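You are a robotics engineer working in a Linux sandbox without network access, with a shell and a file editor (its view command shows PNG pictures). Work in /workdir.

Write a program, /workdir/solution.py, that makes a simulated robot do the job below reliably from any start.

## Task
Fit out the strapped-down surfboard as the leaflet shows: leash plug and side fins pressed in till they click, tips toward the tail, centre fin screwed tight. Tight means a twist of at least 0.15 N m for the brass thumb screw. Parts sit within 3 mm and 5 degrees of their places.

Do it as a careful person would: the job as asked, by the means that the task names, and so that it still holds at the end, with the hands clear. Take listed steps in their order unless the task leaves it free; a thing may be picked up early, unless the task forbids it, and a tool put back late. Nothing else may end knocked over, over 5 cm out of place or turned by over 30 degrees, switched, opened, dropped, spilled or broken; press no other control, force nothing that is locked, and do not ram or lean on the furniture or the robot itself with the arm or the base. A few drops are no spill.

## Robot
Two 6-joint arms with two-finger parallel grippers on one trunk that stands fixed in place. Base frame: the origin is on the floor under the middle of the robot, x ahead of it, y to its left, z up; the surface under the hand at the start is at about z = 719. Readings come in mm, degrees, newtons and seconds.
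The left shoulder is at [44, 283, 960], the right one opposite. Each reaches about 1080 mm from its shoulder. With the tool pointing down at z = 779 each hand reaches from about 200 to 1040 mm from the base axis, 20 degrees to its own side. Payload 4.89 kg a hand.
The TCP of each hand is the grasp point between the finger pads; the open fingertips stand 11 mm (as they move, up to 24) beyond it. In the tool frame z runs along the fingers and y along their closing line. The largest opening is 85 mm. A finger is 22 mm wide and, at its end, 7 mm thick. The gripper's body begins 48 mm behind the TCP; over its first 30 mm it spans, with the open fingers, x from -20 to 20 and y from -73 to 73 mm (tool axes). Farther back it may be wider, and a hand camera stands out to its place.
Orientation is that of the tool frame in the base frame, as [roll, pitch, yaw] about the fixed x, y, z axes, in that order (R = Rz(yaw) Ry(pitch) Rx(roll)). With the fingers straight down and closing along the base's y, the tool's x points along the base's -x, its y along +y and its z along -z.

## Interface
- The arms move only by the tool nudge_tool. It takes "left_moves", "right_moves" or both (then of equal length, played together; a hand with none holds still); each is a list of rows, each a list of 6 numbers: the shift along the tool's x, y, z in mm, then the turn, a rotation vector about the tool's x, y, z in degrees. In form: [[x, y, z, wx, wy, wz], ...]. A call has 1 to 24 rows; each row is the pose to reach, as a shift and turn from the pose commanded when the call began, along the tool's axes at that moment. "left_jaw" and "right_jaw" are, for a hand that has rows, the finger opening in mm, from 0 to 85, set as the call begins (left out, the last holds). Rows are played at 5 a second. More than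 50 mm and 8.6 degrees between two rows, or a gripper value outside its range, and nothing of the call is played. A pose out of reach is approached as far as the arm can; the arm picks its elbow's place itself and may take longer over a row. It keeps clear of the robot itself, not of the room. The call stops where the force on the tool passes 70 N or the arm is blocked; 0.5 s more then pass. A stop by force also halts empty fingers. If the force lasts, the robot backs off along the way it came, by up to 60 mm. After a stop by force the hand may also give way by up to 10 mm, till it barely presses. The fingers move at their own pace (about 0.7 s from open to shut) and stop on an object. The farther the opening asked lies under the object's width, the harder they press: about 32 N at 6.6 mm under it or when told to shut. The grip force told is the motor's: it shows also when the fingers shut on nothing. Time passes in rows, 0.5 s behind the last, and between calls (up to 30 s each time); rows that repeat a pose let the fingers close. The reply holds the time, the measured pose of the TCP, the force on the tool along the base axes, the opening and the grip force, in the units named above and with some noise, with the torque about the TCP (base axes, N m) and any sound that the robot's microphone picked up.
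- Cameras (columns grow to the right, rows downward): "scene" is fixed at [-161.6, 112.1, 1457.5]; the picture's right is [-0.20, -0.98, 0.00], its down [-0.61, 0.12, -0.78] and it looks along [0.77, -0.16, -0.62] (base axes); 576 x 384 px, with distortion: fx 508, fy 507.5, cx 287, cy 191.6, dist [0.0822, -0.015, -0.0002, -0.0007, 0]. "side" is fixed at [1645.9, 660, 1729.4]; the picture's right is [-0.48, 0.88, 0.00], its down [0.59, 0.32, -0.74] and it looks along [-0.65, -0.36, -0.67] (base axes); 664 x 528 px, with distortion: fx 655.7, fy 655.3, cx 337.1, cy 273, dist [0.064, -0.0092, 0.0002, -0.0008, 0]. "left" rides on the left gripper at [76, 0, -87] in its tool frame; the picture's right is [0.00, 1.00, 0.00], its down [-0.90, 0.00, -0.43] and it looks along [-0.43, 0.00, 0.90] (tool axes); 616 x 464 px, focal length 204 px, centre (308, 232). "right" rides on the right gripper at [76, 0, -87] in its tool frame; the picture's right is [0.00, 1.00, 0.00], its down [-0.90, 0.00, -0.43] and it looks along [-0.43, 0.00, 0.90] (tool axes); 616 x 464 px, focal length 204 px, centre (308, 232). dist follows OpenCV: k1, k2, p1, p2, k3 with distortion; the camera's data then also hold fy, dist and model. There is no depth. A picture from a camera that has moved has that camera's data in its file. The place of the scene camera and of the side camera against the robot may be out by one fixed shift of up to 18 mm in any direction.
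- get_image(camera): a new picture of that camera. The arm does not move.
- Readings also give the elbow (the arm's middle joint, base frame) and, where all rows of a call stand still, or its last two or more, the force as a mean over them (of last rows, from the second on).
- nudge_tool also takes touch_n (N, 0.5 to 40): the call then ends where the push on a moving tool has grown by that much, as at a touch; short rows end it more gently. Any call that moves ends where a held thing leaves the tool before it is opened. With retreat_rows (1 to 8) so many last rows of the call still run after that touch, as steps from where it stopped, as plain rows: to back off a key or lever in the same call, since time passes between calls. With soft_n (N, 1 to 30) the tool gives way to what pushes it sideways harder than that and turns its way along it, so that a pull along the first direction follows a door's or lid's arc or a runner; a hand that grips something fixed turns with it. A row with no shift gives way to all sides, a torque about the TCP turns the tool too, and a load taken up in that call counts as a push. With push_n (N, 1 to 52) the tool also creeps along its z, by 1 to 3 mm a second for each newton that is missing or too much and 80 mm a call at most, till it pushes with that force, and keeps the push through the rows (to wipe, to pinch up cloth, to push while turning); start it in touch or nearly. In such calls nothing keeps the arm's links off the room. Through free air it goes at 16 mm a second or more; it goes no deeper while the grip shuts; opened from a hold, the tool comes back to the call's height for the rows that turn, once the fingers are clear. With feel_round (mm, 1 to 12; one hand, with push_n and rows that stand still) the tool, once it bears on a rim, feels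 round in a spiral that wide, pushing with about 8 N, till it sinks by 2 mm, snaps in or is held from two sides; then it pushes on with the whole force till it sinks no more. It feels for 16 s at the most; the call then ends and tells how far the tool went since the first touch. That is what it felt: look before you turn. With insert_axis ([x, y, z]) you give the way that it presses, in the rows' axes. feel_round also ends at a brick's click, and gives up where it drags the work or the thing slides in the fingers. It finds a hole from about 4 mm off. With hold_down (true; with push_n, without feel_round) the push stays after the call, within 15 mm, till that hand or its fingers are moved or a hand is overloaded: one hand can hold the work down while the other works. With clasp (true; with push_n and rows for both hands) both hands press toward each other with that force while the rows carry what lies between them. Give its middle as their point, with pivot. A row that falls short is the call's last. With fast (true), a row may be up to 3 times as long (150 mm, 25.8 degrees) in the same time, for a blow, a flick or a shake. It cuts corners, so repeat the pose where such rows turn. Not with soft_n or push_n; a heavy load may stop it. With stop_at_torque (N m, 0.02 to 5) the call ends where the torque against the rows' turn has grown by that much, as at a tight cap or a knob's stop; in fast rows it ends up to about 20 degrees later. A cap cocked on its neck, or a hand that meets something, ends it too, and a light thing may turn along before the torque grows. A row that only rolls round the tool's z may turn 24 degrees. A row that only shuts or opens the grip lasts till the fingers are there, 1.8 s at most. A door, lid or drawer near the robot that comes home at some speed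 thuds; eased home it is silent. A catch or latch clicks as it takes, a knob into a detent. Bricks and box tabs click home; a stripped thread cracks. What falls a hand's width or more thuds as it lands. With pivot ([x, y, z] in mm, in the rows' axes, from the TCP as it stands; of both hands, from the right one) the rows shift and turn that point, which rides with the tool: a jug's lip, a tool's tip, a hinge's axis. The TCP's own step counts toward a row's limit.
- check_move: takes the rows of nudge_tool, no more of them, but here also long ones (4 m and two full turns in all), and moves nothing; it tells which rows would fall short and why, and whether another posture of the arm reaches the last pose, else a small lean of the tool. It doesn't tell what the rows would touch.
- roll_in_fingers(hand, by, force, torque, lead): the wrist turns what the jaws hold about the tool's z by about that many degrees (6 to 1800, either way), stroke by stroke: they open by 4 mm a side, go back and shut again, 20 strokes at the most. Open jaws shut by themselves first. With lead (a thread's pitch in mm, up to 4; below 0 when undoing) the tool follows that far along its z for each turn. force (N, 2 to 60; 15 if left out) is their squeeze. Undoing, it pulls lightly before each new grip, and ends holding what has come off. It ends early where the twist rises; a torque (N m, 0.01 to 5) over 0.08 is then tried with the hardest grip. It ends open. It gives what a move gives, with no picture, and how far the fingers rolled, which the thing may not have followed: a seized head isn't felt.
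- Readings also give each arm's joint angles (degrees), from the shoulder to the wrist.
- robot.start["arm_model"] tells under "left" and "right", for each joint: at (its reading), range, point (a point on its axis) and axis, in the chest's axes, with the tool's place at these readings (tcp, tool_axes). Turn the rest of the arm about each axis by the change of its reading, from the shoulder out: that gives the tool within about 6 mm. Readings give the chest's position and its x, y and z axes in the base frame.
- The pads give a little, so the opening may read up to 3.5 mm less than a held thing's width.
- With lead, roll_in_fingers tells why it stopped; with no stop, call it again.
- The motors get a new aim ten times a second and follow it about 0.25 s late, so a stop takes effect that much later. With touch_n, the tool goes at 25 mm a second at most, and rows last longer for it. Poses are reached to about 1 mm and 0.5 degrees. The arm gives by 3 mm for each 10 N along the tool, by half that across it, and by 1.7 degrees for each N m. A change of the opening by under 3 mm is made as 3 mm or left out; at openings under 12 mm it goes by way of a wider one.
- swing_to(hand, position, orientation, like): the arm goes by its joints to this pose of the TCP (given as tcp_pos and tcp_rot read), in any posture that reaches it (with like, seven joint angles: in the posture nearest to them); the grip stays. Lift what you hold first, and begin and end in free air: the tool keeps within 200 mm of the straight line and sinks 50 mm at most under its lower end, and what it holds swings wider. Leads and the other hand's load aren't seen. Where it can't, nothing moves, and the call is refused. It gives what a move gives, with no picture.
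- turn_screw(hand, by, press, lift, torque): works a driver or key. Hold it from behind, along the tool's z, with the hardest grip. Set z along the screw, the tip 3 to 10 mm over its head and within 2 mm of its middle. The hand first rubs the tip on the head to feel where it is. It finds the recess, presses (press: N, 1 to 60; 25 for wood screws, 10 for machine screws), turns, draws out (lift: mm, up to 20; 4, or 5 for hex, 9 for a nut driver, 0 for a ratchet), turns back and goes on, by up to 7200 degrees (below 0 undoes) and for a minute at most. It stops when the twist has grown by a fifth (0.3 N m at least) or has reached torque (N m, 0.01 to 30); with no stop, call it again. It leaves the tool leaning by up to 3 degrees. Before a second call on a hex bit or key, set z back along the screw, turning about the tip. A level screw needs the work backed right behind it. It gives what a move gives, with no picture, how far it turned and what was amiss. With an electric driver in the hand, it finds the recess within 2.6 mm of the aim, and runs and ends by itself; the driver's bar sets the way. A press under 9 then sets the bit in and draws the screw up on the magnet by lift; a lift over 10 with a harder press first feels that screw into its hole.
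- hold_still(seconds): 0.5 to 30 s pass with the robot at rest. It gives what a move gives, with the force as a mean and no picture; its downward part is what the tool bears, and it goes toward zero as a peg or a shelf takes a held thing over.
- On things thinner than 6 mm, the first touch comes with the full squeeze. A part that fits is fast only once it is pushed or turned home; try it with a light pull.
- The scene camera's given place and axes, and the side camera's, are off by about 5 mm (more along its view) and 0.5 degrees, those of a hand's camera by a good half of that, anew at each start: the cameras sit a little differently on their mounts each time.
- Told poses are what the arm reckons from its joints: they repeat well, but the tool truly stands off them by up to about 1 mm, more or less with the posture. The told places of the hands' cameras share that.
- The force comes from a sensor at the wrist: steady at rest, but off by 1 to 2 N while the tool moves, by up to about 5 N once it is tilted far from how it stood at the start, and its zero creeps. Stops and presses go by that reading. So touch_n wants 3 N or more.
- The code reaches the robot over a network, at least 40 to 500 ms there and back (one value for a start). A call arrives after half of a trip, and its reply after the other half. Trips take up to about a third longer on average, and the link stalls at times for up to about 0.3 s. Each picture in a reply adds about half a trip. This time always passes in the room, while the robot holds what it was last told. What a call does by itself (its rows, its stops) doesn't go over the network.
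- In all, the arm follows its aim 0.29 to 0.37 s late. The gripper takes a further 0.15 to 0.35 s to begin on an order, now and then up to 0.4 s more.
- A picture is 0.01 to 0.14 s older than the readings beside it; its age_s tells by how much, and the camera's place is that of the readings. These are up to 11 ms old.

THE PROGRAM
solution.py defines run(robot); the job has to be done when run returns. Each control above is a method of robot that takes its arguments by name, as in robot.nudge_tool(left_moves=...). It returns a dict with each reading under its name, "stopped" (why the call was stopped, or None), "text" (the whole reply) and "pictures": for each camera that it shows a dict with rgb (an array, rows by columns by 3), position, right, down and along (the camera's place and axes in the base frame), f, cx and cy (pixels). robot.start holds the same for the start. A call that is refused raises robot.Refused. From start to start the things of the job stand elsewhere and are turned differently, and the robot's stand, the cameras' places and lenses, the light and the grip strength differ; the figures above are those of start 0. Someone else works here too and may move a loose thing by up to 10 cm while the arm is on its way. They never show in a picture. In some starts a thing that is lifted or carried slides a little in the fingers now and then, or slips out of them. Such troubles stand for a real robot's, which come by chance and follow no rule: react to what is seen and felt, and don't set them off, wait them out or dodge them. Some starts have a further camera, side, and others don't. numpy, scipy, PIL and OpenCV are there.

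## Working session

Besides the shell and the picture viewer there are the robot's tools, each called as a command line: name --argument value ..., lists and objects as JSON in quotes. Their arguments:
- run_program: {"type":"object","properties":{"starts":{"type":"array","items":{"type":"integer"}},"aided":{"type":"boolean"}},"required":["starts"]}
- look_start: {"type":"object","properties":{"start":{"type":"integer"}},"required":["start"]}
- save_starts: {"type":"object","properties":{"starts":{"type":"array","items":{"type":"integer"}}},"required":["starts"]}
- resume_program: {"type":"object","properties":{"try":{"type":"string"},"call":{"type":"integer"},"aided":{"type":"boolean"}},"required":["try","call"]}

Start 0 reads:
t: 0.0
left_tcp_pos: [637.0, 219.5, 996.7]
left_tcp_rot: [-180.0, 0.1, 179.9]
left_wrist_force: [0.0, 0.0, 0.0]
left_wrist_torque: [0.0, 0.0, 0.0]
left_grip_width: 85.2
left_gripper_force: 0.0
left_joint angles: [6.5, 17.1, 0.0, 91.9, 109.1, 90.0, 6.4]
left_elbow: [183.1, 399.0, 1366.0]
right_tcp_pos: [576.5, -333.2, 1092.7]
right_tcp_rot: [-179.9, 0.0, -179.7]
right_wrist_force: [0.0, 0.0, 0.0]
right_wrist_torque: [0.0, 0.0, 0.0]
right_grip_width: 85.2
right_gripper_force: 0.0
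right_joint angles: [-5.2, 2.4, 0.0, 94.9, 97.3, 90.1, -5.5]
right_elbow: [78.0, -415.0, 1384.8]
chest position: [-0.0, -0.0, 960.1]
chest axes: [[1.0, -0.0003, 0.0], [0.0003, 1.0, 0.0], [0.0, 0.0, 1.0]]
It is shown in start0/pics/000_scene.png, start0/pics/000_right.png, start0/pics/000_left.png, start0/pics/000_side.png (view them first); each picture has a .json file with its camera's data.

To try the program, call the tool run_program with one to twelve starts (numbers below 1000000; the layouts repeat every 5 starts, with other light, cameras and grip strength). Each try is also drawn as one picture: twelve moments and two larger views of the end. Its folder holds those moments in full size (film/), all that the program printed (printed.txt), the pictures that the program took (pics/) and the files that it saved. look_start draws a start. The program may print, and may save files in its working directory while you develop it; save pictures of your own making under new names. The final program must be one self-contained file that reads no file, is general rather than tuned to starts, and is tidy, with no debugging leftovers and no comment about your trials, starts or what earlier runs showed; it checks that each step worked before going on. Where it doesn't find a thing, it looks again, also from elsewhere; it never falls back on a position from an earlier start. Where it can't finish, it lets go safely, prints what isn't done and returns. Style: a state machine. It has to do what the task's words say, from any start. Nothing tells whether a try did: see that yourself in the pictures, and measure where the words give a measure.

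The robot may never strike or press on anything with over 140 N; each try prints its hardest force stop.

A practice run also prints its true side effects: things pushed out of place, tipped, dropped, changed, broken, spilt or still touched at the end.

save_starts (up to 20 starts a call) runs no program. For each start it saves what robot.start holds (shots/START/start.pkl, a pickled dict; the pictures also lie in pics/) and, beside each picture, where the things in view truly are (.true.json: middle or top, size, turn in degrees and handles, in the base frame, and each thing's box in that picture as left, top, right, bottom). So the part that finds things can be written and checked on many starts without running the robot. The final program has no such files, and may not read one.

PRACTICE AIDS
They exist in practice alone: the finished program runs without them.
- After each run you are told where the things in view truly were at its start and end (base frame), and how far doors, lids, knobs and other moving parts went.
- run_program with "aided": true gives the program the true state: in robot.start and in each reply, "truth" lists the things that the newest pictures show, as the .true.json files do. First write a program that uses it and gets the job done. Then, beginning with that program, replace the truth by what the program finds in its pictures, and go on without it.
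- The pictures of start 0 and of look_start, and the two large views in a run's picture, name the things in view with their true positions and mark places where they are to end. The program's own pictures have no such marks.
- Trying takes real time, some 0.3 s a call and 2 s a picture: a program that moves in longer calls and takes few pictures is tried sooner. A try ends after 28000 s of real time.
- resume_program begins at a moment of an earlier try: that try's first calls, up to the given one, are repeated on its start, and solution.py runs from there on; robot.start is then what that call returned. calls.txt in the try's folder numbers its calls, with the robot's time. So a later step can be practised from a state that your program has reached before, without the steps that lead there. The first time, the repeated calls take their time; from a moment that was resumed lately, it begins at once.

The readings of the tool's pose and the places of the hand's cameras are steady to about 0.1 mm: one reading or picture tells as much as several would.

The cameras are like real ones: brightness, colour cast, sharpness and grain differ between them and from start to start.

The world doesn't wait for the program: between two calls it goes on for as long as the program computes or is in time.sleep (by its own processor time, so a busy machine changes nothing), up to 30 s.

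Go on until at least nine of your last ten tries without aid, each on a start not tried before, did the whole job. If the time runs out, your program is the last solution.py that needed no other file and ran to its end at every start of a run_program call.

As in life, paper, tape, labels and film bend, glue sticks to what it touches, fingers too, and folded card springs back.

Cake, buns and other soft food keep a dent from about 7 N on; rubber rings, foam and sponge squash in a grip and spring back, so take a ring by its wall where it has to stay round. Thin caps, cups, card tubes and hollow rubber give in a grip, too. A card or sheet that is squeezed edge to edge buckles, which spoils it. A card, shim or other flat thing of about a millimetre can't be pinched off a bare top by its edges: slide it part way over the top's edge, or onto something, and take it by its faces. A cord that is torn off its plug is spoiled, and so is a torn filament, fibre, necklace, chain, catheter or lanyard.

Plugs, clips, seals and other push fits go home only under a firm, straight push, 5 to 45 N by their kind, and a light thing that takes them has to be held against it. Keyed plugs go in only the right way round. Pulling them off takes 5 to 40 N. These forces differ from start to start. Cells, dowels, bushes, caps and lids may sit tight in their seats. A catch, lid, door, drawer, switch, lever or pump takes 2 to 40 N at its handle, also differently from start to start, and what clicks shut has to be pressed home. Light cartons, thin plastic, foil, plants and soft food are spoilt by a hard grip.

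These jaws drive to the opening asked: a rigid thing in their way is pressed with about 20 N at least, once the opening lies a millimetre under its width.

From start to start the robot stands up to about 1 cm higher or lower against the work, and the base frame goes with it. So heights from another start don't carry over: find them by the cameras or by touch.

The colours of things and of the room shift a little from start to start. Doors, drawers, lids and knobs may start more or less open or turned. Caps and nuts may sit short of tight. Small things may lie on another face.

```bash
cd /workdir; ls -laR . | head -50; cat start0/pics/*.json; nproc; free -g; python3 -c "import cv2, scipy, numpy; print(cv2.__version__, scipy.__version__, numpy.__version__)"
```

```text
.:
total 16
drwxr-xr-x  4 agent agent 4096 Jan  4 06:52 .
drwxr-xr-x 22 root  root  4096 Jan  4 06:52 ..
drwxr-xr-x  2 agent agent 4096 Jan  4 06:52 pics
drwxr-xr-x  3 agent agent 4096 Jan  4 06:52 start0

./pics:
total 8
drwxr-xr-x 2 agent agent 4096 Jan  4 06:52 .
drwxr-xr-x 4 agent agent 4096 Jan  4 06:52 ..

./start0:
total 12
drwxr-xr-x 3 agent agent 4096 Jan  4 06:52 .
drwxr-xr-x 4 agent agent 4096 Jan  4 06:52 ..
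drwxr-xr-x 2 agent agent 4096 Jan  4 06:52 pics

./start0/pics:
total 1624
drwxr-xr-x 2 agent agent   4096 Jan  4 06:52 .
drwxr-xr-x 3 agent agent   4096 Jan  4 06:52 ..
-rw-r--r-- 1 agent agent    191 Jan  1  1970 000_left.json
-rw-r--r-- 1 agent agent 405800 Jan  1  1970 000_left.png
-rw-r--r-- 1 agent agent    195 Jan  1  1970 000_right.json
-rw-r--r-- 1 agent agent 384430 Jan  1  1970 000_right.png
-rw-r--r-- 1 agent agent    276 Jan  1  1970 000_scene.json
-rw-r--r-- 1 agent agent 339931 Jan  1  1970 000_scene.png
-rw-r--r-- 1 agent agent    275 Jan  1  1970 000_side.json
-rw-r--r-- 1 agent agent 503744 Jan  1  1970 000_side.png
{"position": [561.0, 220.0, 1084.1], "right": [0.0004, 1.0, 0.0008], "down": [0.9024, -0.0008, 0.431], "along": [0.431, 0.0005, -0.9024], "f": 203.8, "cx": 308.0, "cy": 232.0, "age_s": 0.111}{"position": [500.1, -333.0, 1179.5], "right": [-0.0048, 1.0, -0.0011], "down": [0.9025, 0.0049, 0.4308], "along": [0.4308, 0.0011, -0.9025], "f": 203.8, "cx": 308.0, "cy": 232.0, "age_s": 0.106}{"position": [-161.6, 112.1, 1457.5], "right": [-0.2007, -0.9796, 0.0], "down": [-0.609, 0.1248, -0.7833], "along": [0.7674, -0.1573, -0.6216], "f": 508.0, "cx": 287.0, "cy": 191.6, "fy": 507.5, "dist": [0.0822, -0.015, -0.0002, -0.0007, 0], "model": "radial", "age_s": 0.112}{"position": [1645.9, 660.0, 1729.4], "right": [-0.4785, 0.8781, 0.0], "down": [0.5884, 0.3207, -0.7422], "along": [-0.6517, -0.3552, -0.6701], "f": 655.7, "cx": 337.1, "cy": 273.0, "fy": 655.3, "dist": [0.064, -0.0092, 0.0002, -0.0008, 0], "model": "radial", "age_s": 0.121}2
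               total        used        free      shared  buff/cache   available
Mem:               3           0           3           0           0           3
Swap:              0           0           0
4.12.0 1.16.1 2.3.5
```

View /workdir/start0/pics/000_scene.png

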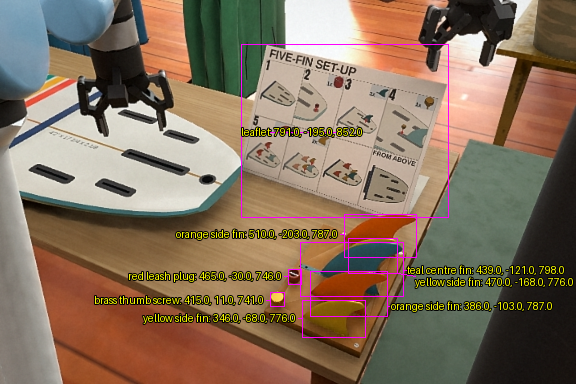

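View /workdir/start0/pics/000_right.png

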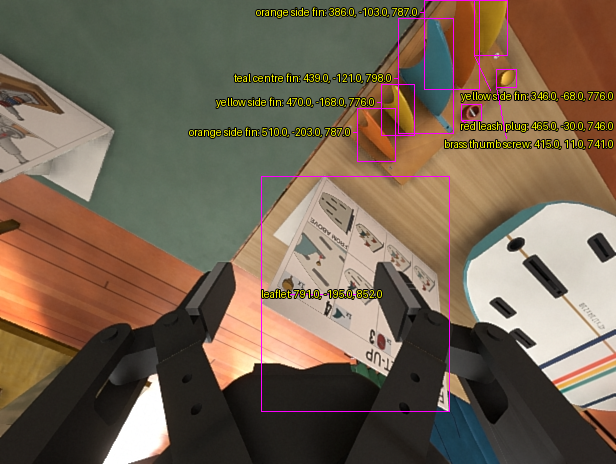

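View /workdir/start0/pics/000_left.png

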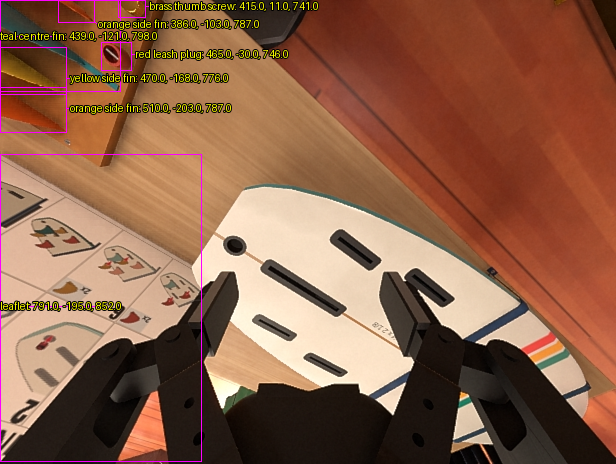

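View /workdir/start0/pics/000_side.png

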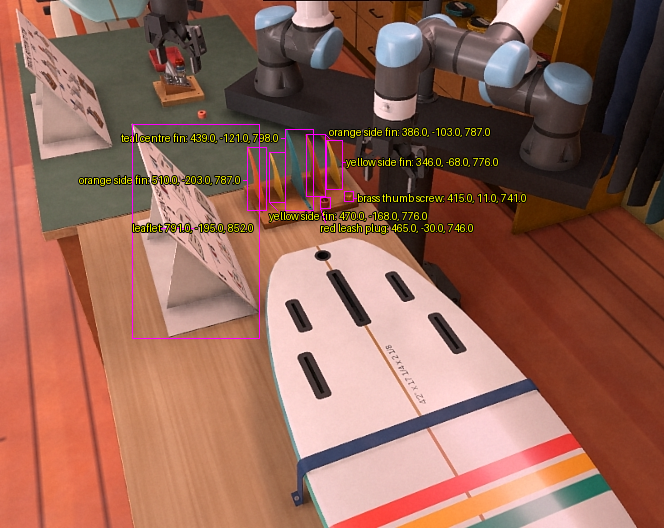

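save_starts --starts '[0,1,2,3,4,5,6,7,8,9,10,11,12,13,14,15,16,17,18,19]'

```text
shots/0: start.pkl, pics/000_scene.true.json, pics/000_right.true.json, pics/000_left.true.json, pics/000_side.true.json
shots/1: start.pkl, pics/000_scene.true.json, pics/000_right.true.json, pics/000_left.true.json, pics/000_side.true.json
shots/2: start.pkl, pics/000_scene.true.json, pics/000_right.true.json, pics/000_left.true.json, pics/000_side.true.json
shots/3: start.pkl, pics/000_scene.true.json, pics/000_right.true.json, pics/000_left.true.json, pics/000_side.true.json
shots/4: start.pkl, pics/000_scene.true.json, pics/000_right.true.json, pics/000_left.true.json, pics/000_side.true.json
shots/5: start.pkl, pics/000_scene.true.json, pics/000_right.true.json, pics/000_left.true.json, pics/000_side.true.json
shots/6: start.pkl, pics/000_scene.true.json, pics/000_right.true.json, pics/000_left.true.json, pics/000_side.true.json
shots/7: start.pkl, pics/000_scene.true.json, pics/000_right.true.json, pics/000_left.true.json, pics/000_side.true.json
shots/8: start.pkl, pics/000_scene.true.json, pics/000_right.true.json, pics/000_left.true.json, pics/000_side.true.json
shots/9: start.pkl, pics/000_scene.true.json, pics/000_right.true.json, pics/000_left.true.json, pics/000_side.true.json
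shots/10: start.pkl, pics/000_scene.true.json, pics/000_right.true.json, pics/000_left.true.json, pics/000_side.true.json
shots/11: start.pkl, pics/000_scene.true.json, pics/000_right.true.json, pics/000_left.true.json, pics/000_side.true.json
shots/12: start.pkl, pics/000_scene.true.json, pics/000_right.true.json, pics/000_left.true.json, pics/000_side.true.json
shots/13: start.pkl, pics/000_scene.true.json, pics/000_right.true.json, pics/000_left.true.json, pics/000_side.true.json
shots/14: start.pkl, pics/000_scene.true.json, pics/000_right.true.json, pics/000_left.true.json, pics/000_side.true.json
shots/15: start.pkl, pics/000_scene.true.json, pics/000_right.true.json, pics/000_left.true.json, pics/000_side.true.json
shots/16: start.pkl, pics/000_scene.true.json, pics/000_right.true.json, pics/000_left.true.json, pics/000_side.true.json
shots/17: start.pkl, pics/000_scene.true.json, pics/000_right.true.json, pics/000_left.true.json, pics/000_side.true.json
shots/18: start.pkl, pics/000_scene.true.json, pics/000_right.true.json, pics/000_left.true.json, pics/000_side.true.json
shots/19: start.pkl, pics/000_scene.true.json, pics/000_right.true.json, pics/000_left.true.json, pics/000_side.true.json
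```

```bash
cd /workdir; ls -R shots | head -40; cat shots/0/pics/*scene*.true.json
```

```text
shots:
0
1
10
11
12
13
14
15
16
17
18
19
2
3
4
5
6
7
8
9

shots/0:
pics
start.pkl

shots/0/pics:
000_left.json
000_left.png
000_left.true.json
000_right.json
000_right.png
000_right.true.json
000_scene.json
000_scene.png
000_scene.true.json
000_side.json
000_side.png
000_side.true.json

{"time_s": 0.0, "things": [{"name": "teal centre fin", "centre": [439.0, -121.0, 798.0], "size": [183.0, 9.0, 150.0], "yaw": -129.0, "tilt": 0, "foot_top_z": [723.0, 873.0], "box": [300, 242, 403, 296]}, {"name": "orange side fin", "centre": [386.0, -103.0, 787.0], "size": [133.0, 7.0, 127.0], "yaw": -129.0, "tilt": 0, "foot_top_z": [723.0, 850.0], "box": [310, 271, 387, 316]}, {"name": "orange side fin", "centre": [510.0, -203.0, 787.0], "size": [133.0, 7.0, 127.0], "yaw": -129.0, "tilt": 0, "foot_top_z": [723.0, 850.0], "box": [344, 214, 416, 257]}, {"name": "yellow side fin", "centre": [346.0, -68.0, 776.0], "size": [106.0, 7.0, 106.0], "yaw": -129.0, "tilt": 0, "foot_top_z": [723.0, 829.0], "box": [302, 300, 365, 337]}, {"name": "yellow side fin", "centre": [470.0, -168.0, 776.0], "size": [106.0, 7.0, 106.0], "yaw": -129.0, "tilt": 0, "foot_top_z": [723.0, 829.0], "box": [348, 238, 397, 273]}, {"name": "brass thumb screw", "centre": [415.0, 11.0, 741.0], "size": [24.0, 24.0, 31.0], "yaw": -129.0, "tilt": 0, "foot_top_z": [725.0, 756.0], "box": [270, 292, 284, 306]}, {"name": "red leash plug", "centre": [465.0, -30.0, 746.0], "size": [24.0, 24.0, 18.0], "yaw": -133.0, "tilt": 0, "foot_top_z": [737.0, 755.0], "box": [288, 269, 301, 284]}, {"name": "leaflet", "centre": [791.0, -195.0, 852.0], "size": [420.0, 193.0, 265.0], "yaw": -130.0, "tilt": 0, "foot_top_z": [719.0, 985.0], "box": [241,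 44, 448, 217]}]}
```

```bash
cd /workdir; cat > /tmp/a.py <<'E'
import pickle, json, glob, numpy as np, cv2
s=pickle.load(open('shots/0/start.pkl','rb'))
for k,v in s.items():
    if k=='pictures':
        for c,p in v.items(): print(c,{a:(b if a!='rgb' else b.shape) for a,b in p.items()})
    else: print(k,repr(v))
for i in range(20):
    s=pickle.load(open(f'shots/{i}/start.pkl','rb'))
    print('---',i,s['left_tcp_pos'],s['left_tcp_rot'],s['right_tcp_pos'],s['right_tcp_rot'],{c:(p['rgb'].shape[:2],p['f']) for c,p in s['pictures'].items()}, s['pictures']['scene']['position'])
    seen=set()
    for f in glob.glob(f'shots/{i}/pics/*.true.json'):
        for t in json.load(open(f))['things']:
            t.pop('box'); k=json.dumps(t)
            if k not in seen:
                seen.add(k)
    if i<10:
        for k in sorted(seen): print('   ',k)
for cam in ['scene','side']:
    ims=[cv2.resize(cv2.imread(f'shots/{i}/pics/000_{cam}.png'),(576,400)) for i in range(12)]
    cv2.imwrite(f'/tmp/m_{cam}.png',np.vstack([np.hstack(ims[j*3:j*3+3]) for j in range(4)]))
E
python3 /tmp/a.py
```

```text
stopped None
text 't: 0.0\nleft_tcp_pos: [637.0, 219.5, 996.7]\nleft_tcp_rot: [-180.0, 0.1, 179.9]\nleft_wrist_force: [0.0, 0.0, 0.0]\nleft_wrist_torque: [0.0, 0.0, 0.0]\nleft_grip_width: 85.2\nleft_gripper_force: 0.0\nleft_joint angles: [6.5, 17.1, 0.0, 91.9, 109.1, 90.0, 6.4]\nleft_elbow: [183.1, 399.0, 1366.0]\nright_tcp_pos: [576.5, -333.2, 1092.7]\nright_tcp_rot: [-179.9, 0.0, -179.7]\nright_wrist_force: [0.0, 0.0, 0.0]\nright_wrist_torque: [0.0, 0.0, 0.0]\nright_grip_width: 85.2\nright_gripper_force: 0.0\nright_joint angles: [-5.2, 2.4, 0.0, 94.9, 97.3, 90.1, -5.5]\nright_elbow: [78.0, -415.0, 1384.8]\nchest position: [-0.0, -0.0, 960.1]\nchest axes: [[1.0, -0.0003, 0.0],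 [0.0003, 1.0, 0.0], [0.0, 0.0, 1.0]]'
t 0.0
left_tcp_pos [637.0, 219.5, 996.7]
left_tcp_rot [-180.0, 0.1, 179.9]
left_wrist_force [0.0, 0.0, 0.0]
left_wrist_torque [0.0, 0.0, 0.0]
left_grip_width 85.2
left_gripper_force 0.0
left_joint angles [6.5, 17.1, 0.0, 91.9, 109.1, 90.0, 6.4]
left_elbow [183.1, 399.0, 1366.0]
right_tcp_pos [576.5, -333.2, 1092.7]
right_tcp_rot [-179.9, 0.0, -179.7]
right_wrist_force [0.0, 0.0, 0.0]
right_wrist_torque [0.0, 0.0, 0.0]
right_grip_width 85.2
right_gripper_force 0.0
right_joint angles [-5.2, 2.4, 0.0, 94.9, 97.3, 90.1, -5.5]
right_elbow [78.0, -415.0, 1384.8]
chest position [-0.0, -0.0, 960.1]
chest axes [[1.0, -0.0003, 0.0], [0.0003, 1.0, 0.0], [0.0, 0.0, 1.0]]
scene {'position': array([-161.6,  112.1, 1457.5]), 'right': array([-0.2007, -0.9796,  0.    ]), 'down': array([-0.609 ,  0.1248, -0.7833]), 'along': array([ 0.7674, -0.1573, -0.6216]), 'f': 508.0, 'cx': 287.0, 'cy': 191.6, 'fy': 507.5, 'dist': array([ 0.0822, -0.015 , -0.0002, -0.0007,  0.    ]), 'model': 'radial', 'age_s': 0.112, 'rgb': (384, 576, 3)}
right {'position': array([ 500.1, -333. , 1179.5]), 'right': array([-0.0048,  1.    , -0.0011]), 'down': array([0.9025, 0.0049, 0.4308]), 'along': array([ 0.4308,  0.0011, -0.9025]), 'f': 203.8, 'cx': 308.0, 'cy': 232.0, 'age_s': 0.106, 'rgb': (464, 616, 3)}
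left {'position': array([ 561. ,  220. , 1084.1]), 'right': array([4.e-04, 1.e+00, 8.e-04]), 'down': array([ 9.024e-01, -8.000e-04,  4.310e-01]), 'along': array([ 4.310e-01,  5.000e-04, -9.024e-01]), 'f': 203.8, 'cx': 308.0, 'cy': 232.0, 'age_s': 0.111, 'rgb': (464, 616, 3)}
side {'position': array([1645.9,  660. , 1729.4]), 'right': array([-0.4785,  0.8781,  0.    ]), 'down': array([ 0.5884,  0.3207, -0.7422]), 'along': array([-0.6517, -0.3552, -0.6701]), 'f': 655.7, 'cx': 337.1, 'cy': 273.0, 'fy': 655.3, 'dist': array([ 0.064 , -0.0092,  0.0002, -0.0008,  0.    ]), 'model': 'radial', 'age_s': 0.121, 'rgb': (528, 664, 3)}
arm_model {'left': {'at': [6.46, 17.08, 0.0, 91.94, 109.07, 90.01, 6.42], 'range': [[-170.0, 170.0], [-95.0, 112.0], [0.0, 0.0], [2.0, 164.0], [-66.0, 273.0], [-170.0, 170.0], [-175.0, 175.0]], 'point': [[60.0, 420.0, 0.0], [44.5, 282.9, 0.0], [44.5, 282.9, 0.0], [183.2, 399.0, 406.3], [551.5, 357.3, 278.5], [537.2, 231.1, 278.5], [636.7, 219.8, 178.6]], 'axis': [[0.0, 0.0, -1.0], [0.1126, 0.9936, 0.0], [0.0, 0.0, 0.0], [0.1126, 0.9936, 0.0], [-0.1126, -0.9936, 0.0], [0.9936, -0.1126, 0.0009], [-0.0009, -0.0001, 1.0]], 'slides': [False, False, False, False, False, False, False], 'tcp': [636.8, 219.8, 36.6], 'tool_axes': [[-1.0, 0.0007, -0.0009], [0.0007, 1.0, 0.0001], [0.0009, 0.0001, -1.0]]}, 'right': {'at': [-5.22, 2.37, 0.0, 94.93, 97.32, 90.1, -5.5], 'range': [[-170.0, 170.0], [-95.0, 112.0], [0.0, 0.0], [2.0, 164.0], [-66.0, 273.0], [-170.0, 170.0], [-175.0, 175.0]], 'point': [[60.0, -420.0, 0.0], [72.6, -282.6, 0.0], [72.6, -282.6, 0.0], [78.1, -414.6, 424.6], [465.4, -450.0, 374.9], [476.9, -323.6, 374.9], [576.5, -332.8, 274.9]], 'axis': [[0.0, 0.0, 1.0], [0.091, 0.9958, 0.0], [0.0, 0.0, 0.0], [0.091, 0.9958, 0.0], [-0.091, -0.9958, 0.0], [-0.9958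, 0.091, -0.0004], [0.0003, -0.0018, -1.0]], 'slides': [False, False, False, False, False, False, False], 'tcp': [576.6, -333.1, 132.9], 'tool_axes': [[-1.0, -0.0048, -0.0003], [-0.0048, 1.0, -0.0018], [0.0003, -0.0018, -1.0]]}}
--- 0 [637.0, 219.5, 996.7] [-180.0, 0.1, 179.9] [576.5, -333.2, 1092.7] [-179.9, 0.0, -179.7] {'scene': ((384, 576), 508.0), 'right': ((464, 616), 203.8), 'left': ((464, 616), 203.8), 'side': ((528, 664), 655.7)} [-161.6  112.1 1457.5]Traceback (most recent call last):
  File "/tmp/a.py", line 13, in <module>
    t.pop('box'); k=json.dumps(t)
    ~~~~~^^^^^^^
KeyError: 'box'
```

View /tmp/m_scene.png

```text
The path /tmp/m_scene.png does not exist. Please provide a valid path.
```

```bash
cd /workdir; sed -i "s/t.pop('box')/t.pop('box',None)/" /tmp/a.py; python3 /tmp/a.py | tail -n +27; cat shots/0/pics/000_left.true.json
```

```text
--- 0 [637.0, 219.5, 996.7] [-180.0, 0.1, 179.9] [576.5, -333.2, 1092.7] [-179.9, 0.0, -179.7] {'scene': ((384, 576), 508.0), 'right': ((464, 616), 203.8), 'left': ((464, 616), 203.8), 'side': ((528, 664), 655.7)} [-161.6  112.1 1457.5]
    {"name": "brass thumb screw", "centre": [415.0, 11.0, 741.0], "size": [24.0, 24.0, 31.0], "yaw": -129.0, "tilt": 0, "foot_top_z": [725.0, 756.0]}
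    {"name": "leaflet", "centre": [791.0, -195.0, 852.0], "size": [420.0, 193.0, 265.0], "yaw": -130.0, "tilt": 0, "foot_top_z": [719.0, 985.0]}
    {"name": "orange side fin", "centre": [386.0, -103.0, 787.0], "size": [133.0, 7.0, 127.0], "yaw": -129.0, "tilt": 0, "foot_top_z": [723.0, 850.0]}
    {"name": "orange side fin", "centre": [510.0, -203.0, 787.0], "size": [133.0, 7.0, 127.0], "yaw": -129.0, "tilt": 0, "foot_top_z": [723.0, 850.0]}
    {"name": "red leash plug", "centre": [465.0, -30.0, 746.0], "size": [24.0, 24.0, 18.0], "yaw": -133.0, "tilt": 0, "foot_top_z": [737.0, 755.0]}
    {"name": "teal centre fin", "centre": [439.0, -121.0, 798.0], "size": [183.0, 9.0, 150.0], "yaw": -129.0, "tilt": 0, "foot_top_z": [723.0, 873.0]}
    {"name": "yellow side fin", "centre": [346.0, -68.0, 776.0], "size": [106.0, 7.0, 106.0], "yaw": -129.0, "tilt": 0, "foot_top_z": [723.0, 829.0]}
    {"name": "yellow side fin", "centre": [470.0, -168.0, 776.0], "size": [106.0, 7.0, 106.0], "yaw": -129.0, "tilt": 0, "foot_top_z": [723.0, 829.0]}
--- 1 [515.4, 303.0, 1077.9] [180.0, 0.0, 180.0] [623.9, -250.4, 1011.0] [-180.0, 0.0, -180.0] {'scene': ((384, 576), 508.0), 'right': ((464, 616), 203.8), 'left': ((464, 616), 203.8), 'side': ((528, 664), 527.2)} [ 223.1 1326.5 1578.5]
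    {"name": "brass thumb screw", "centre": [444.0, 67.0, 737.0], "size": [24.0, 24.0, 31.0], "yaw": -122.0, "tilt": 0, "foot_top_z": [722.0, 753.0]}
    {"name": "leaflet", "centre": [876.0, -130.0, 848.0], "size": [420.0, 193.0, 265.0], "yaw": -108.0, "tilt": 0, "foot_top_z": [716.0, 981.0]}
    {"name": "orange side fin", "centre": [429.0, -50.0, 783.0], "size": [133.0, 7.0, 127.0], "yaw": -122.0, "tilt": 0, "foot_top_z": [720.0, 847.0]}
    {"name": "orange side fin", "centre": [564.0, -134.0, 783.0], "size": [133.0, 7.0, 127.0], "yaw": -122.0, "tilt": 0, "foot_top_z": [720.0, 847.0]}
    {"name": "red leash plug", "centre": [494.0, 32.0, 743.0], "size": [24.0, 24.0, 18.0], "yaw": -117.0, "tilt": 0, "foot_top_z": [734.0, 752.0]}
    {"name": "teal centre fin", "centre": [485.0, -61.0, 794.0], "size": [183.0, 9.0, 150.0], "yaw": -122.0, "tilt": 0, "foot_top_z": [720.0, 869.0]}
    {"name": "yellow side fin", "centre": [386.0, -20.0, 773.0], "size": [106.0, 7.0, 106.0], "yaw": -122.0, "tilt": 0, "foot_top_z": [720.0, 826.0]}
    {"name": "yellow side fin", "centre": [521.0, -104.0, 773.0], "size": [106.0, 7.0, 106.0], "yaw": -122.0, "tilt": 0, "foot_top_z": [720.0, 826.0]}
--- 2 [560.2, -6.6, 1040.0] [180.0, 0.0, -180.0] [499.4, -545.5, 1030.3] [180.0, 0.0, 180.0] {'scene': ((384, 576), 430.4), 'right': ((464, 616), 203.8), 'left': ((464, 616), 203.8), 'side': ((528, 664), 612.1)} [1411.6 -249.9 1689. ]
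    {"name": "brass thumb screw", "centre": [621.0, -354.0, 746.0], "size": [24.0, 24.0, 31.0], "yaw": -99.0, "tilt": 0, "foot_top_z": [731.0, 762.0]}
    {"name": "orange side fin", "centre": [653.0, -467.0, 793.0], "size": [133.0, 7.0, 127.0], "yaw": -99.0, "tilt": 0, "foot_top_z": [729.0, 856.0]}
    {"name": "orange side fin", "centre": [810.0, -492.0, 793.0], "size": [133.0, 7.0, 127.0], "yaw": -99.0, "tilt": 0, "foot_top_z": [729.0, 856.0]}
    {"name": "red leash plug", "centre": [678.0, -368.0, 752.0], "size": [24.0, 24.0, 18.0], "yaw": -101.0, "tilt": 0, "foot_top_z": [743.0, 761.0]}
    {"name": "teal centre fin", "centre": [708.0, -456.0, 804.0], "size": [183.0, 9.0, 150.0], "yaw": -99.0, "tilt": 0, "foot_top_z": [729.0, 879.0]}
    {"name": "yellow side fin", "centre": [601.0, -457.0, 782.0], "size": [106.0, 7.0, 106.0], "yaw": -99.0, "tilt": 0, "foot_top_z": [729.0, 835.0]}
    {"name": "yellow side fin", "centre": [758.0, -481.0, 782.0], "size": [106.0, 7.0, 106.0], "yaw": -99.0, "tilt": 0, "foot_top_z": [729.0, 835.0]}
--- 3 [554.7, -80.3, 1062.6] [-179.9, 0.0, 180.0] [330.1, -506.3, 1091.6] [180.0, 0.0, -180.0] {'scene': ((384, 576), 400.9), 'right': ((464, 616), 203.8), 'left': ((464, 616), 203.8), 'side': ((528, 664), 609.5)} [ 257.2 -697.1 1610.1]
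    {"name": "brass thumb screw", "centre": [586.0, -406.0, 743.0], "size": [24.0, 24.0, 31.0], "yaw": -104.0, "tilt": 0, "foot_top_z": [728.0, 759.0]}
    {"name": "orange side fin", "centre": [608.0, -522.0, 790.0], "size": [133.0, 7.0, 127.0], "yaw": -104.0, "tilt": 0, "foot_top_z": [726.0, 853.0]}
    {"name": "orange side fin", "centre": [763.0, -560.0, 790.0], "size": [133.0, 7.0, 127.0], "yaw": -104.0, "tilt": 0, "foot_top_z": [726.0, 853.0]}
    {"name": "red leash plug", "centre": [645.0, -427.0, 749.0], "size": [24.0, 24.0, 18.0], "yaw": -110.0, "tilt": 0, "foot_top_z": [740.0, 758.0]}
    {"name": "teal centre fin", "centre": [665.0, -516.0, 801.0], "size": [183.0, 9.0, 150.0], "yaw": -104.0, "tilt": 0, "foot_top_z": [726.0, 876.0]}
    {"name": "yellow side fin", "centre": [557.0, -507.0, 779.0], "size": [106.0, 7.0, 106.0], "yaw": -104.0, "tilt": 0, "foot_top_z": [726.0, 832.0]}
    {"name": "yellow side fin", "centre": [712.0, -545.0, 779.0], "size": [106.0, 7.0, 106.0], "yaw": -104.0, "tilt": 0, "foot_top_z": [726.0, 832.0]}
--- 4 [524.6, 198.2, 1083.7] [-180.0, 0.1, 179.9] [604.9, -232.7, 1054.6] [-179.9, 0.0, -179.9] {'scene': ((384, 576), 424.6), 'right': ((464, 616), 203.8), 'left': ((464, 616), 203.8), 'side': ((528, 664), 609.9)} [ 319.7  887.6 1611.3]
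    {"name": "brass thumb screw", "centre": [419.0, 59.0, 739.0], "size": [24.0, 24.0, 31.0], "yaw": -121.0, "tilt": 0, "foot_top_z": [724.0, 755.0]}
    {"name": "leaflet", "centre": [903.0, -42.0, 851.0], "size": [420.0, 193.0, 265.0], "yaw": -106.0, "tilt": 0, "foot_top_z": [718.0, 983.0]}
    {"name": "orange side fin", "centre": [406.0, -59.0, 786.0], "size": [133.0, 7.0, 127.0], "yaw": -121.0, "tilt": 0, "foot_top_z": [722.0, 849.0]}
    {"name": "orange side fin", "centre": [543.0, -140.0, 786.0], "size": [133.0, 7.0, 127.0], "yaw": -121.0, "tilt": 0, "foot_top_z": [722.0, 849.0]}
    {"name": "red leash plug", "centre": [456.0, 25.0, 745.0], "size": [24.0, 24.0, 18.0], "yaw": -123.0, "tilt": 0, "foot_top_z": [736.0, 754.0]}
    {"name": "teal centre fin", "centre": [462.0, -69.0, 797.0], "size": [183.0, 9.0, 150.0], "yaw": -121.0, "tilt": 0, "foot_top_z": [722.0, 872.0]}
    {"name": "yellow side fin", "centre": [362.0, -30.0, 775.0], "size": [106.0, 7.0, 106.0], "yaw": -121.0, "tilt": 0, "foot_top_z": [722.0, 828.0]}
    {"name": "yellow side fin", "centre": [498.0, -111.0, 775.0], "size": [106.0, 7.0, 106.0], "yaw": -121.0, "tilt": 0, "foot_top_z": [722.0, 828.0]}
--- 5 [524.6, 197.1, 1087.1] [180.0, 0.0, 180.0] [672.4, -424.7, 1000.0] [-180.0, 0.0, 180.0] {'scene': ((384, 576), 482.7), 'right': ((464, 616), 203.8), 'left': ((464, 616), 203.8), 'side': ((528, 664), 618.4)} [ 920.7 1015.2 1405.2]
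    {"name": "brass thumb screw", "centre": [415.0, 11.0, 741.0], "size": [24.0, 24.0, 31.0], "yaw": -129.0, "tilt": 0, "foot_top_z": [725.0, 756.0]}
    {"name": "leaflet", "centre": [791.0, -195.0, 852.0], "size": [420.0, 193.0, 265.0], "yaw": -130.0, "tilt": 0, "foot_top_z": [719.0, 985.0]}
    {"name": "orange side fin", "centre": [386.0, -103.0, 787.0], "size": [133.0, 7.0, 127.0], "yaw": -129.0, "tilt": 0, "foot_top_z": [723.0, 850.0]}
    {"name": "orange side fin", "centre": [510.0, -203.0, 787.0], "size": [133.0, 7.0, 127.0], "yaw": -129.0, "tilt": 0, "foot_top_z": [723.0, 850.0]}
    {"name": "red leash plug", "centre": [465.0, -30.0, 746.0], "size": [24.0, 24.0, 18.0], "yaw": -133.0, "tilt": 0, "foot_top_z": [737.0, 755.0]}
    {"name": "teal centre fin", "centre": [439.0, -121.0, 798.0], "size": [183.0, 9.0, 150.0], "yaw": -129.0, "tilt": 0, "foot_top_z": [723.0, 873.0]}
    {"name": "yellow side fin", "centre": [346.0, -68.0, 776.0], "size": [106.0, 7.0, 106.0], "yaw": -129.0, "tilt": 0, "foot_top_z": [723.0, 829.0]}
    {"name": "yellow side fin", "centre": [470.0, -168.0, 776.0], "size": [106.0, 7.0, 106.0], "yaw": -129.0, "tilt": 0, "foot_top_z": [723.0, 829.0]}
--- 6 [657.1, 275.1, 1050.1] [180.0, 0.0, -180.0] [535.4, -166.2, 1026.9] [180.0, 0.0, 179.9] {'scene': ((384, 576), 427.8), 'right': ((464, 616), 203.8), 'left': ((464, 616), 203.8), 'side': ((528, 664), 720.7)} [1157.9 -181.4 1682. ]
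    {"name": "brass thumb screw", "centre": [444.0, 67.0, 737.0], "size": [24.0, 24.0, 31.0], "yaw": -122.0, "tilt": 0, "foot_top_z": [722.0, 753.0]}
    {"name": "leaflet", "centre": [876.0, -130.0, 848.0], "size": [420.0, 193.0, 265.0], "yaw": -108.0, "tilt": 0, "foot_top_z": [716.0, 981.0]}
    {"name": "orange side fin", "centre": [429.0, -50.0, 783.0], "size": [133.0, 7.0, 127.0], "yaw": -122.0, "tilt": 0, "foot_top_z": [720.0, 847.0]}
    {"name": "orange side fin", "centre": [564.0, -134.0, 783.0], "size": [133.0, 7.0, 127.0], "yaw": -122.0, "tilt": 0, "foot_top_z": [720.0, 847.0]}
    {"name": "red leash plug", "centre": [494.0, 32.0, 743.0], "size": [24.0, 24.0, 18.0], "yaw": -117.0, "tilt": 0, "foot_top_z": [734.0, 752.0]}
    {"name": "teal centre fin", "centre": [485.0, -61.0, 794.0], "size": [183.0, 9.0, 150.0], "yaw": -122.0, "tilt": 0, "foot_top_z": [720.0, 869.0]}
    {"name": "yellow side fin", "centre": [386.0, -20.0, 773.0], "size": [106.0, 7.0, 106.0], "yaw": -122.0, "tilt": 0, "foot_top_z": [720.0, 826.0]}
    {"name": "yellow side fin", "centre": [521.0, -104.0, 773.0], "size": [106.0, 7.0, 106.0], "yaw": -122.0, "tilt": 0, "foot_top_z": [720.0, 826.0]}
--- 7 [473.4, -25.3, 1107.9] [-180.0, 0.0, 179.9] [574.7, -508.2, 1106.1] [180.0, 0.0, -180.0] {'scene': ((384, 576), 465.5), 'right': ((464, 616), 203.8), 'left': ((464, 616), 203.8), 'side': ((528, 664), 720.7)} [ 468.6  663.9 1533.9]
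    {"name": "brass thumb screw", "centre": [621.0, -354.0, 746.0], "size": [24.0, 24.0, 31.0], "yaw": -99.0, "tilt": 0, "foot_top_z": [731.0, 762.0]}
    {"name": "orange side fin", "centre": [653.0, -467.0, 793.0], "size": [133.0, 7.0, 127.0], "yaw": -99.0, "tilt": 0, "foot_top_z": [729.0, 856.0]}
    {"name": "orange side fin", "centre": [810.0, -492.0, 793.0], "size": [133.0, 7.0, 127.0], "yaw": -99.0, "tilt": 0, "foot_top_z": [729.0, 856.0]}
    {"name": "red leash plug", "centre": [678.0, -368.0, 752.0], "size": [24.0, 24.0, 18.0], "yaw": -101.0, "tilt": 0, "foot_top_z": [743.0, 761.0]}
    {"name": "teal centre fin", "centre": [708.0, -456.0, 804.0], "size": [183.0, 9.0, 150.0], "yaw": -99.0, "tilt": 0, "foot_top_z": [729.0, 879.0]}
    {"name": "yellow side fin", "centre": [600.0, -457.0, 782.0], "size": [106.0, 7.0, 106.0], "yaw": -99.0, "tilt": 0, "foot_top_z": [729.0, 835.0]}
    {"name": "yellow side fin", "centre": [758.0, -482.0, 782.0], "size": [106.0, 7.0, 106.0], "yaw": -99.0, "tilt": 0, "foot_top_z": [729.0, 835.0]}
--- 8 [466.3, -89.1, 1013.0] [-180.0, 0.0, 180.0] [383.1, -586.5, 1063.8] [180.0, -0.1, 180.0] {'scene': ((384, 576), 432.3), 'right': ((464, 616), 203.8), 'left': ((464, 616), 203.8), 'side': ((528, 664), 544.8)} [ 674.5  422.6 1748.7]
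    {"name": "brass thumb screw", "centre": [586.0, -406.0, 743.0], "size": [24.0, 24.0, 31.0], "yaw": -104.0, "tilt": 0, "foot_top_z": [728.0, 759.0]}
    {"name": "orange side fin", "centre": [608.0, -522.0, 790.0], "size": [133.0, 7.0, 127.0], "yaw": -104.0, "tilt": 0, "foot_top_z": [726.0, 853.0]}
    {"name": "orange side fin", "centre": [763.0, -560.0, 790.0], "size": [133.0, 7.0, 127.0], "yaw": -104.0, "tilt": 0, "foot_top_z": [726.0, 853.0]}
    {"name": "red leash plug", "centre": [645.0, -427.0, 749.0], "size": [24.0, 24.0, 18.0], "yaw": -110.0, "tilt": 0, "foot_top_z": [740.0, 758.0]}
    {"name": "teal centre fin", "centre": [665.0, -516.0, 801.0], "size": [183.0, 9.0, 150.0], "yaw": -104.0, "tilt": 0, "foot_top_z": [726.0, 876.0]}
    {"name": "yellow side fin", "centre": [557.0, -507.0, 779.0], "size": [106.0, 7.0, 106.0], "yaw": -104.0, "tilt": 0, "foot_top_z": [726.0, 832.0]}
    {"name": "yellow side fin", "centre": [712.0, -545.0, 779.0], "size": [106.0, 7.0, 106.0], "yaw": -104.0, "tilt": 0, "foot_top_z": [726.0, 832.0]}
--- 9 [523.1, 202.8, 1098.6] [-179.9, 0.0, -179.9] [553.0, -255.3, 1085.9] [179.9, 0.0, -180.0] {'scene': ((384, 576), 430.2), 'right': ((464, 616), 203.8), 'left': ((464, 616), 203.8), 'side': ((528, 664), 720.7)} [ 419.2  924.3 1625.4]
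    {"name": "brass thumb screw", "centre": [419.0, 59.0, 739.0], "size": [24.0, 24.0, 31.0], "yaw": -121.0, "tilt": 0, "foot_top_z": [724.0, 755.0]}
    {"name": "orange side fin", "centre": [406.0, -59.0, 786.0], "size": [133.0, 7.0, 127.0], "yaw": -121.0, "tilt": 0, "foot_top_z": [722.0, 849.0]}
    {"name": "orange side fin", "centre": [543.0, -140.0, 786.0], "size": [133.0, 7.0, 127.0], "yaw": -121.0, "tilt": 0, "foot_top_z": [722.0, 849.0]}
    {"name": "red leash plug", "centre": [456.0, 25.0, 745.0], "size": [24.0, 24.0, 18.0], "yaw": -123.0, "tilt": 0, "foot_top_z": [736.0, 754.0]}
    {"name": "teal centre fin", "centre": [462.0, -69.0, 797.0], "size": [183.0, 9.0, 150.0], "yaw": -121.0, "tilt": 0, "foot_top_z": [722.0, 872.0]}
    {"name": "yellow side fin", "centre": [362.0, -30.0, 775.0], "size": [106.0, 7.0, 106.0], "yaw": -121.0, "tilt": 0, "foot_top_z": [722.0, 828.0]}
    {"name": "yellow side fin", "centre": [498.0, -111.0, 775.0], "size": [106.0, 7.0, 106.0], "yaw": -121.0, "tilt": 0, "foot_top_z": [722.0, 828.0]}
--- 10 [536.2, 163.0, 1066.8] [-180.0, 0.0, 180.0] [610.8, -394.9, 1009.2] [-180.0, 0.0, -180.0] {'scene': ((384, 576), 490.5), 'right': ((464, 616), 203.8), 'left': ((464, 616), 203.8), 'side': ((528, 664), 720.7)} [ 913.7  933.3 1524.7]
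--- 11 [524.2, 305.4, 1038.0] [-179.9, 0.0, 179.9] [628.6, -185.4, 997.4] [180.0, 0.0, 180.0] {'scene': ((384, 576), 430.1), 'right': ((464, 616), 203.8), 'left': ((464, 616), 203.8), 'side': ((528, 664), 720.7)} [ 508.8 1090.1 1425.5]
--- 12 [473.7, -5.8, 1109.4] [-180.0, -0.1, 180.0] [504.3, -518.1, 1052.4] [-180.0, 0.0, 180.0] {'scene': ((384, 576), 388.3), 'right': ((464, 616), 203.8), 'left': ((464, 616), 203.8), 'side': ((528, 664), 647.5)} [ 456.5 -812.9 1537.9]
--- 13 [468.3, -74.1, 1028.2] [-180.0, 0.0, -180.0] [388.7, -520.0, 1031.2] [180.0, 0.0, 180.0] {'scene': ((384, 576), 387.9), 'right': ((464, 616), 203.8), 'left': ((464, 616), 203.8), 'side': ((528, 664), 628.3)} [ 354.6 -834.2 1519.9]
--- 14 [579.4, 286.9, 1044.7] [-180.0, 0.0, 180.0] [522.0, -204.3, 1076.8] [-180.0, 0.0, -180.0] {'scene': ((384, 576), 430.4), 'right': ((464, 616), 203.8), 'left': ((464, 616), 203.8), 'side': ((528, 664), 511.2)} [ 492.3 1069.5 1469.8]
--- 15 [534.5, 170.0, 1073.8] [-180.0, 0.0, 180.0] [688.5, -400.5, 1021.2] [179.9, 0.0, 179.8] {'scene': ((384, 576), 389.0), 'right': ((464, 616), 203.8), 'left': ((464, 616), 203.8), 'side': ((528, 664), 720.7)} [ -18.7 -215.2 1484.4]
--- 16 [601.7, 218.7, 1044.7] [180.0, 0.0, 180.0] [529.8, -183.9, 1085.3] [180.0, 0.1, 180.0] {'scene': ((384, 576), 436.3), 'right': ((464, 616), 203.8), 'left': ((464, 616), 203.8), 'side': ((528, 664), 497.0)} [ 592.6 1116.8 1404.5]
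--- 17 [557.8, -55.9, 1056.0] [-180.0, 0.0, -180.0] [505.0, -573.1, 1043.2] [180.0, 0.0, -180.0] {'scene': ((384, 576), 415.6), 'right': ((464, 616), 203.8), 'left': ((464, 616), 203.8), 'side': ((528, 664), 631.8)} [ 500.1 -891.  1529.3]
--- 18 [381.0, -74.5, 1077.9] [-180.0, 0.0, -180.0] [552.4, -569.2, 1080.4] [-180.0, 0.1, 180.0] {'scene': ((384, 576), 483.1), 'right': ((464, 616), 203.8), 'left': ((464, 616), 203.8), 'side': ((528, 664), 720.7)} [ 599.6  609.7 1610.8]
--- 19 [596.7, 311.1, 1058.1] [-180.0, 0.0, -179.9] [681.9, -311.3, 1032.8] [180.0, 0.0, -179.9] {'scene': ((384, 576), 423.9), 'right': ((464, 616), 203.8), 'left': ((464, 616), 203.8), 'side': ((528, 664), 529.3)} [ -79.5 -152.  1464. ]
{"time_s": 0.0, "things": [{"name": "teal centre fin", "centre": [439.0, -121.0, 798.0], "size": [183.0, 9.0, 150.0], "yaw": -129.0, "tilt": 0, "foot_top_z": [723.0, 873.0], "box": [0, 0, 120, 91]}, {"name": "orange side fin", "centre": [386.0, -103.0, 787.0], "size": [133.0, 7.0, 127.0], "yaw": -129.0, "tilt": 0, "foot_top_z": [723.0, 850.0], "box": [58, 0, 94, 22]}, {"name": "orange side fin", "centre": [510.0, -203.0, 787.0], "size": [133.0, 7.0, 127.0], "yaw": -129.0, "tilt": 0, "foot_top_z": [723.0, 850.0], "box": [0, 87, 66, 132]}, {"name": "yellow side fin", "centre": [346.0, -68.0, 776.0], "size": [106.0, 7.0, 106.0], "yaw": -129.0, "tilt": 0, "foot_top_z": [723.0, 829.0]}, {"name": "yellow side fin", "centre": [470.0, -168.0, 776.0], "size": [106.0, 7.0, 106.0], "yaw": -129.0, "tilt": 0, "foot_top_z": [723.0, 829.0], "box": [0, 47, 66, 94]}, {"name": "brass thumb screw", "centre": [415.0, 11.0, 741.0], "size": [24.0, 24.0, 31.0], "yaw": -129.0, "tilt": 0, "foot_top_z": [725.0, 756.0], "box": [118, 0, 145, 17]}, {"name": "red leash plug", "centre": [465.0, -30.0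, 746.0], "size": [24.0, 24.0, 18.0], "yaw": -133.0, "tilt": 0, "foot_top_z": [737.0, 755.0], "box": [101, 42, 131, 70]}, {"name": "leaflet", "centre": [791.0, -195.0, 852.0], "size": [420.0, 193.0, 265.0], "yaw": -130.0, "tilt": 0, "foot_top_z": [719.0, 985.0], "box": [0, 154, 201, 461]}]}
```

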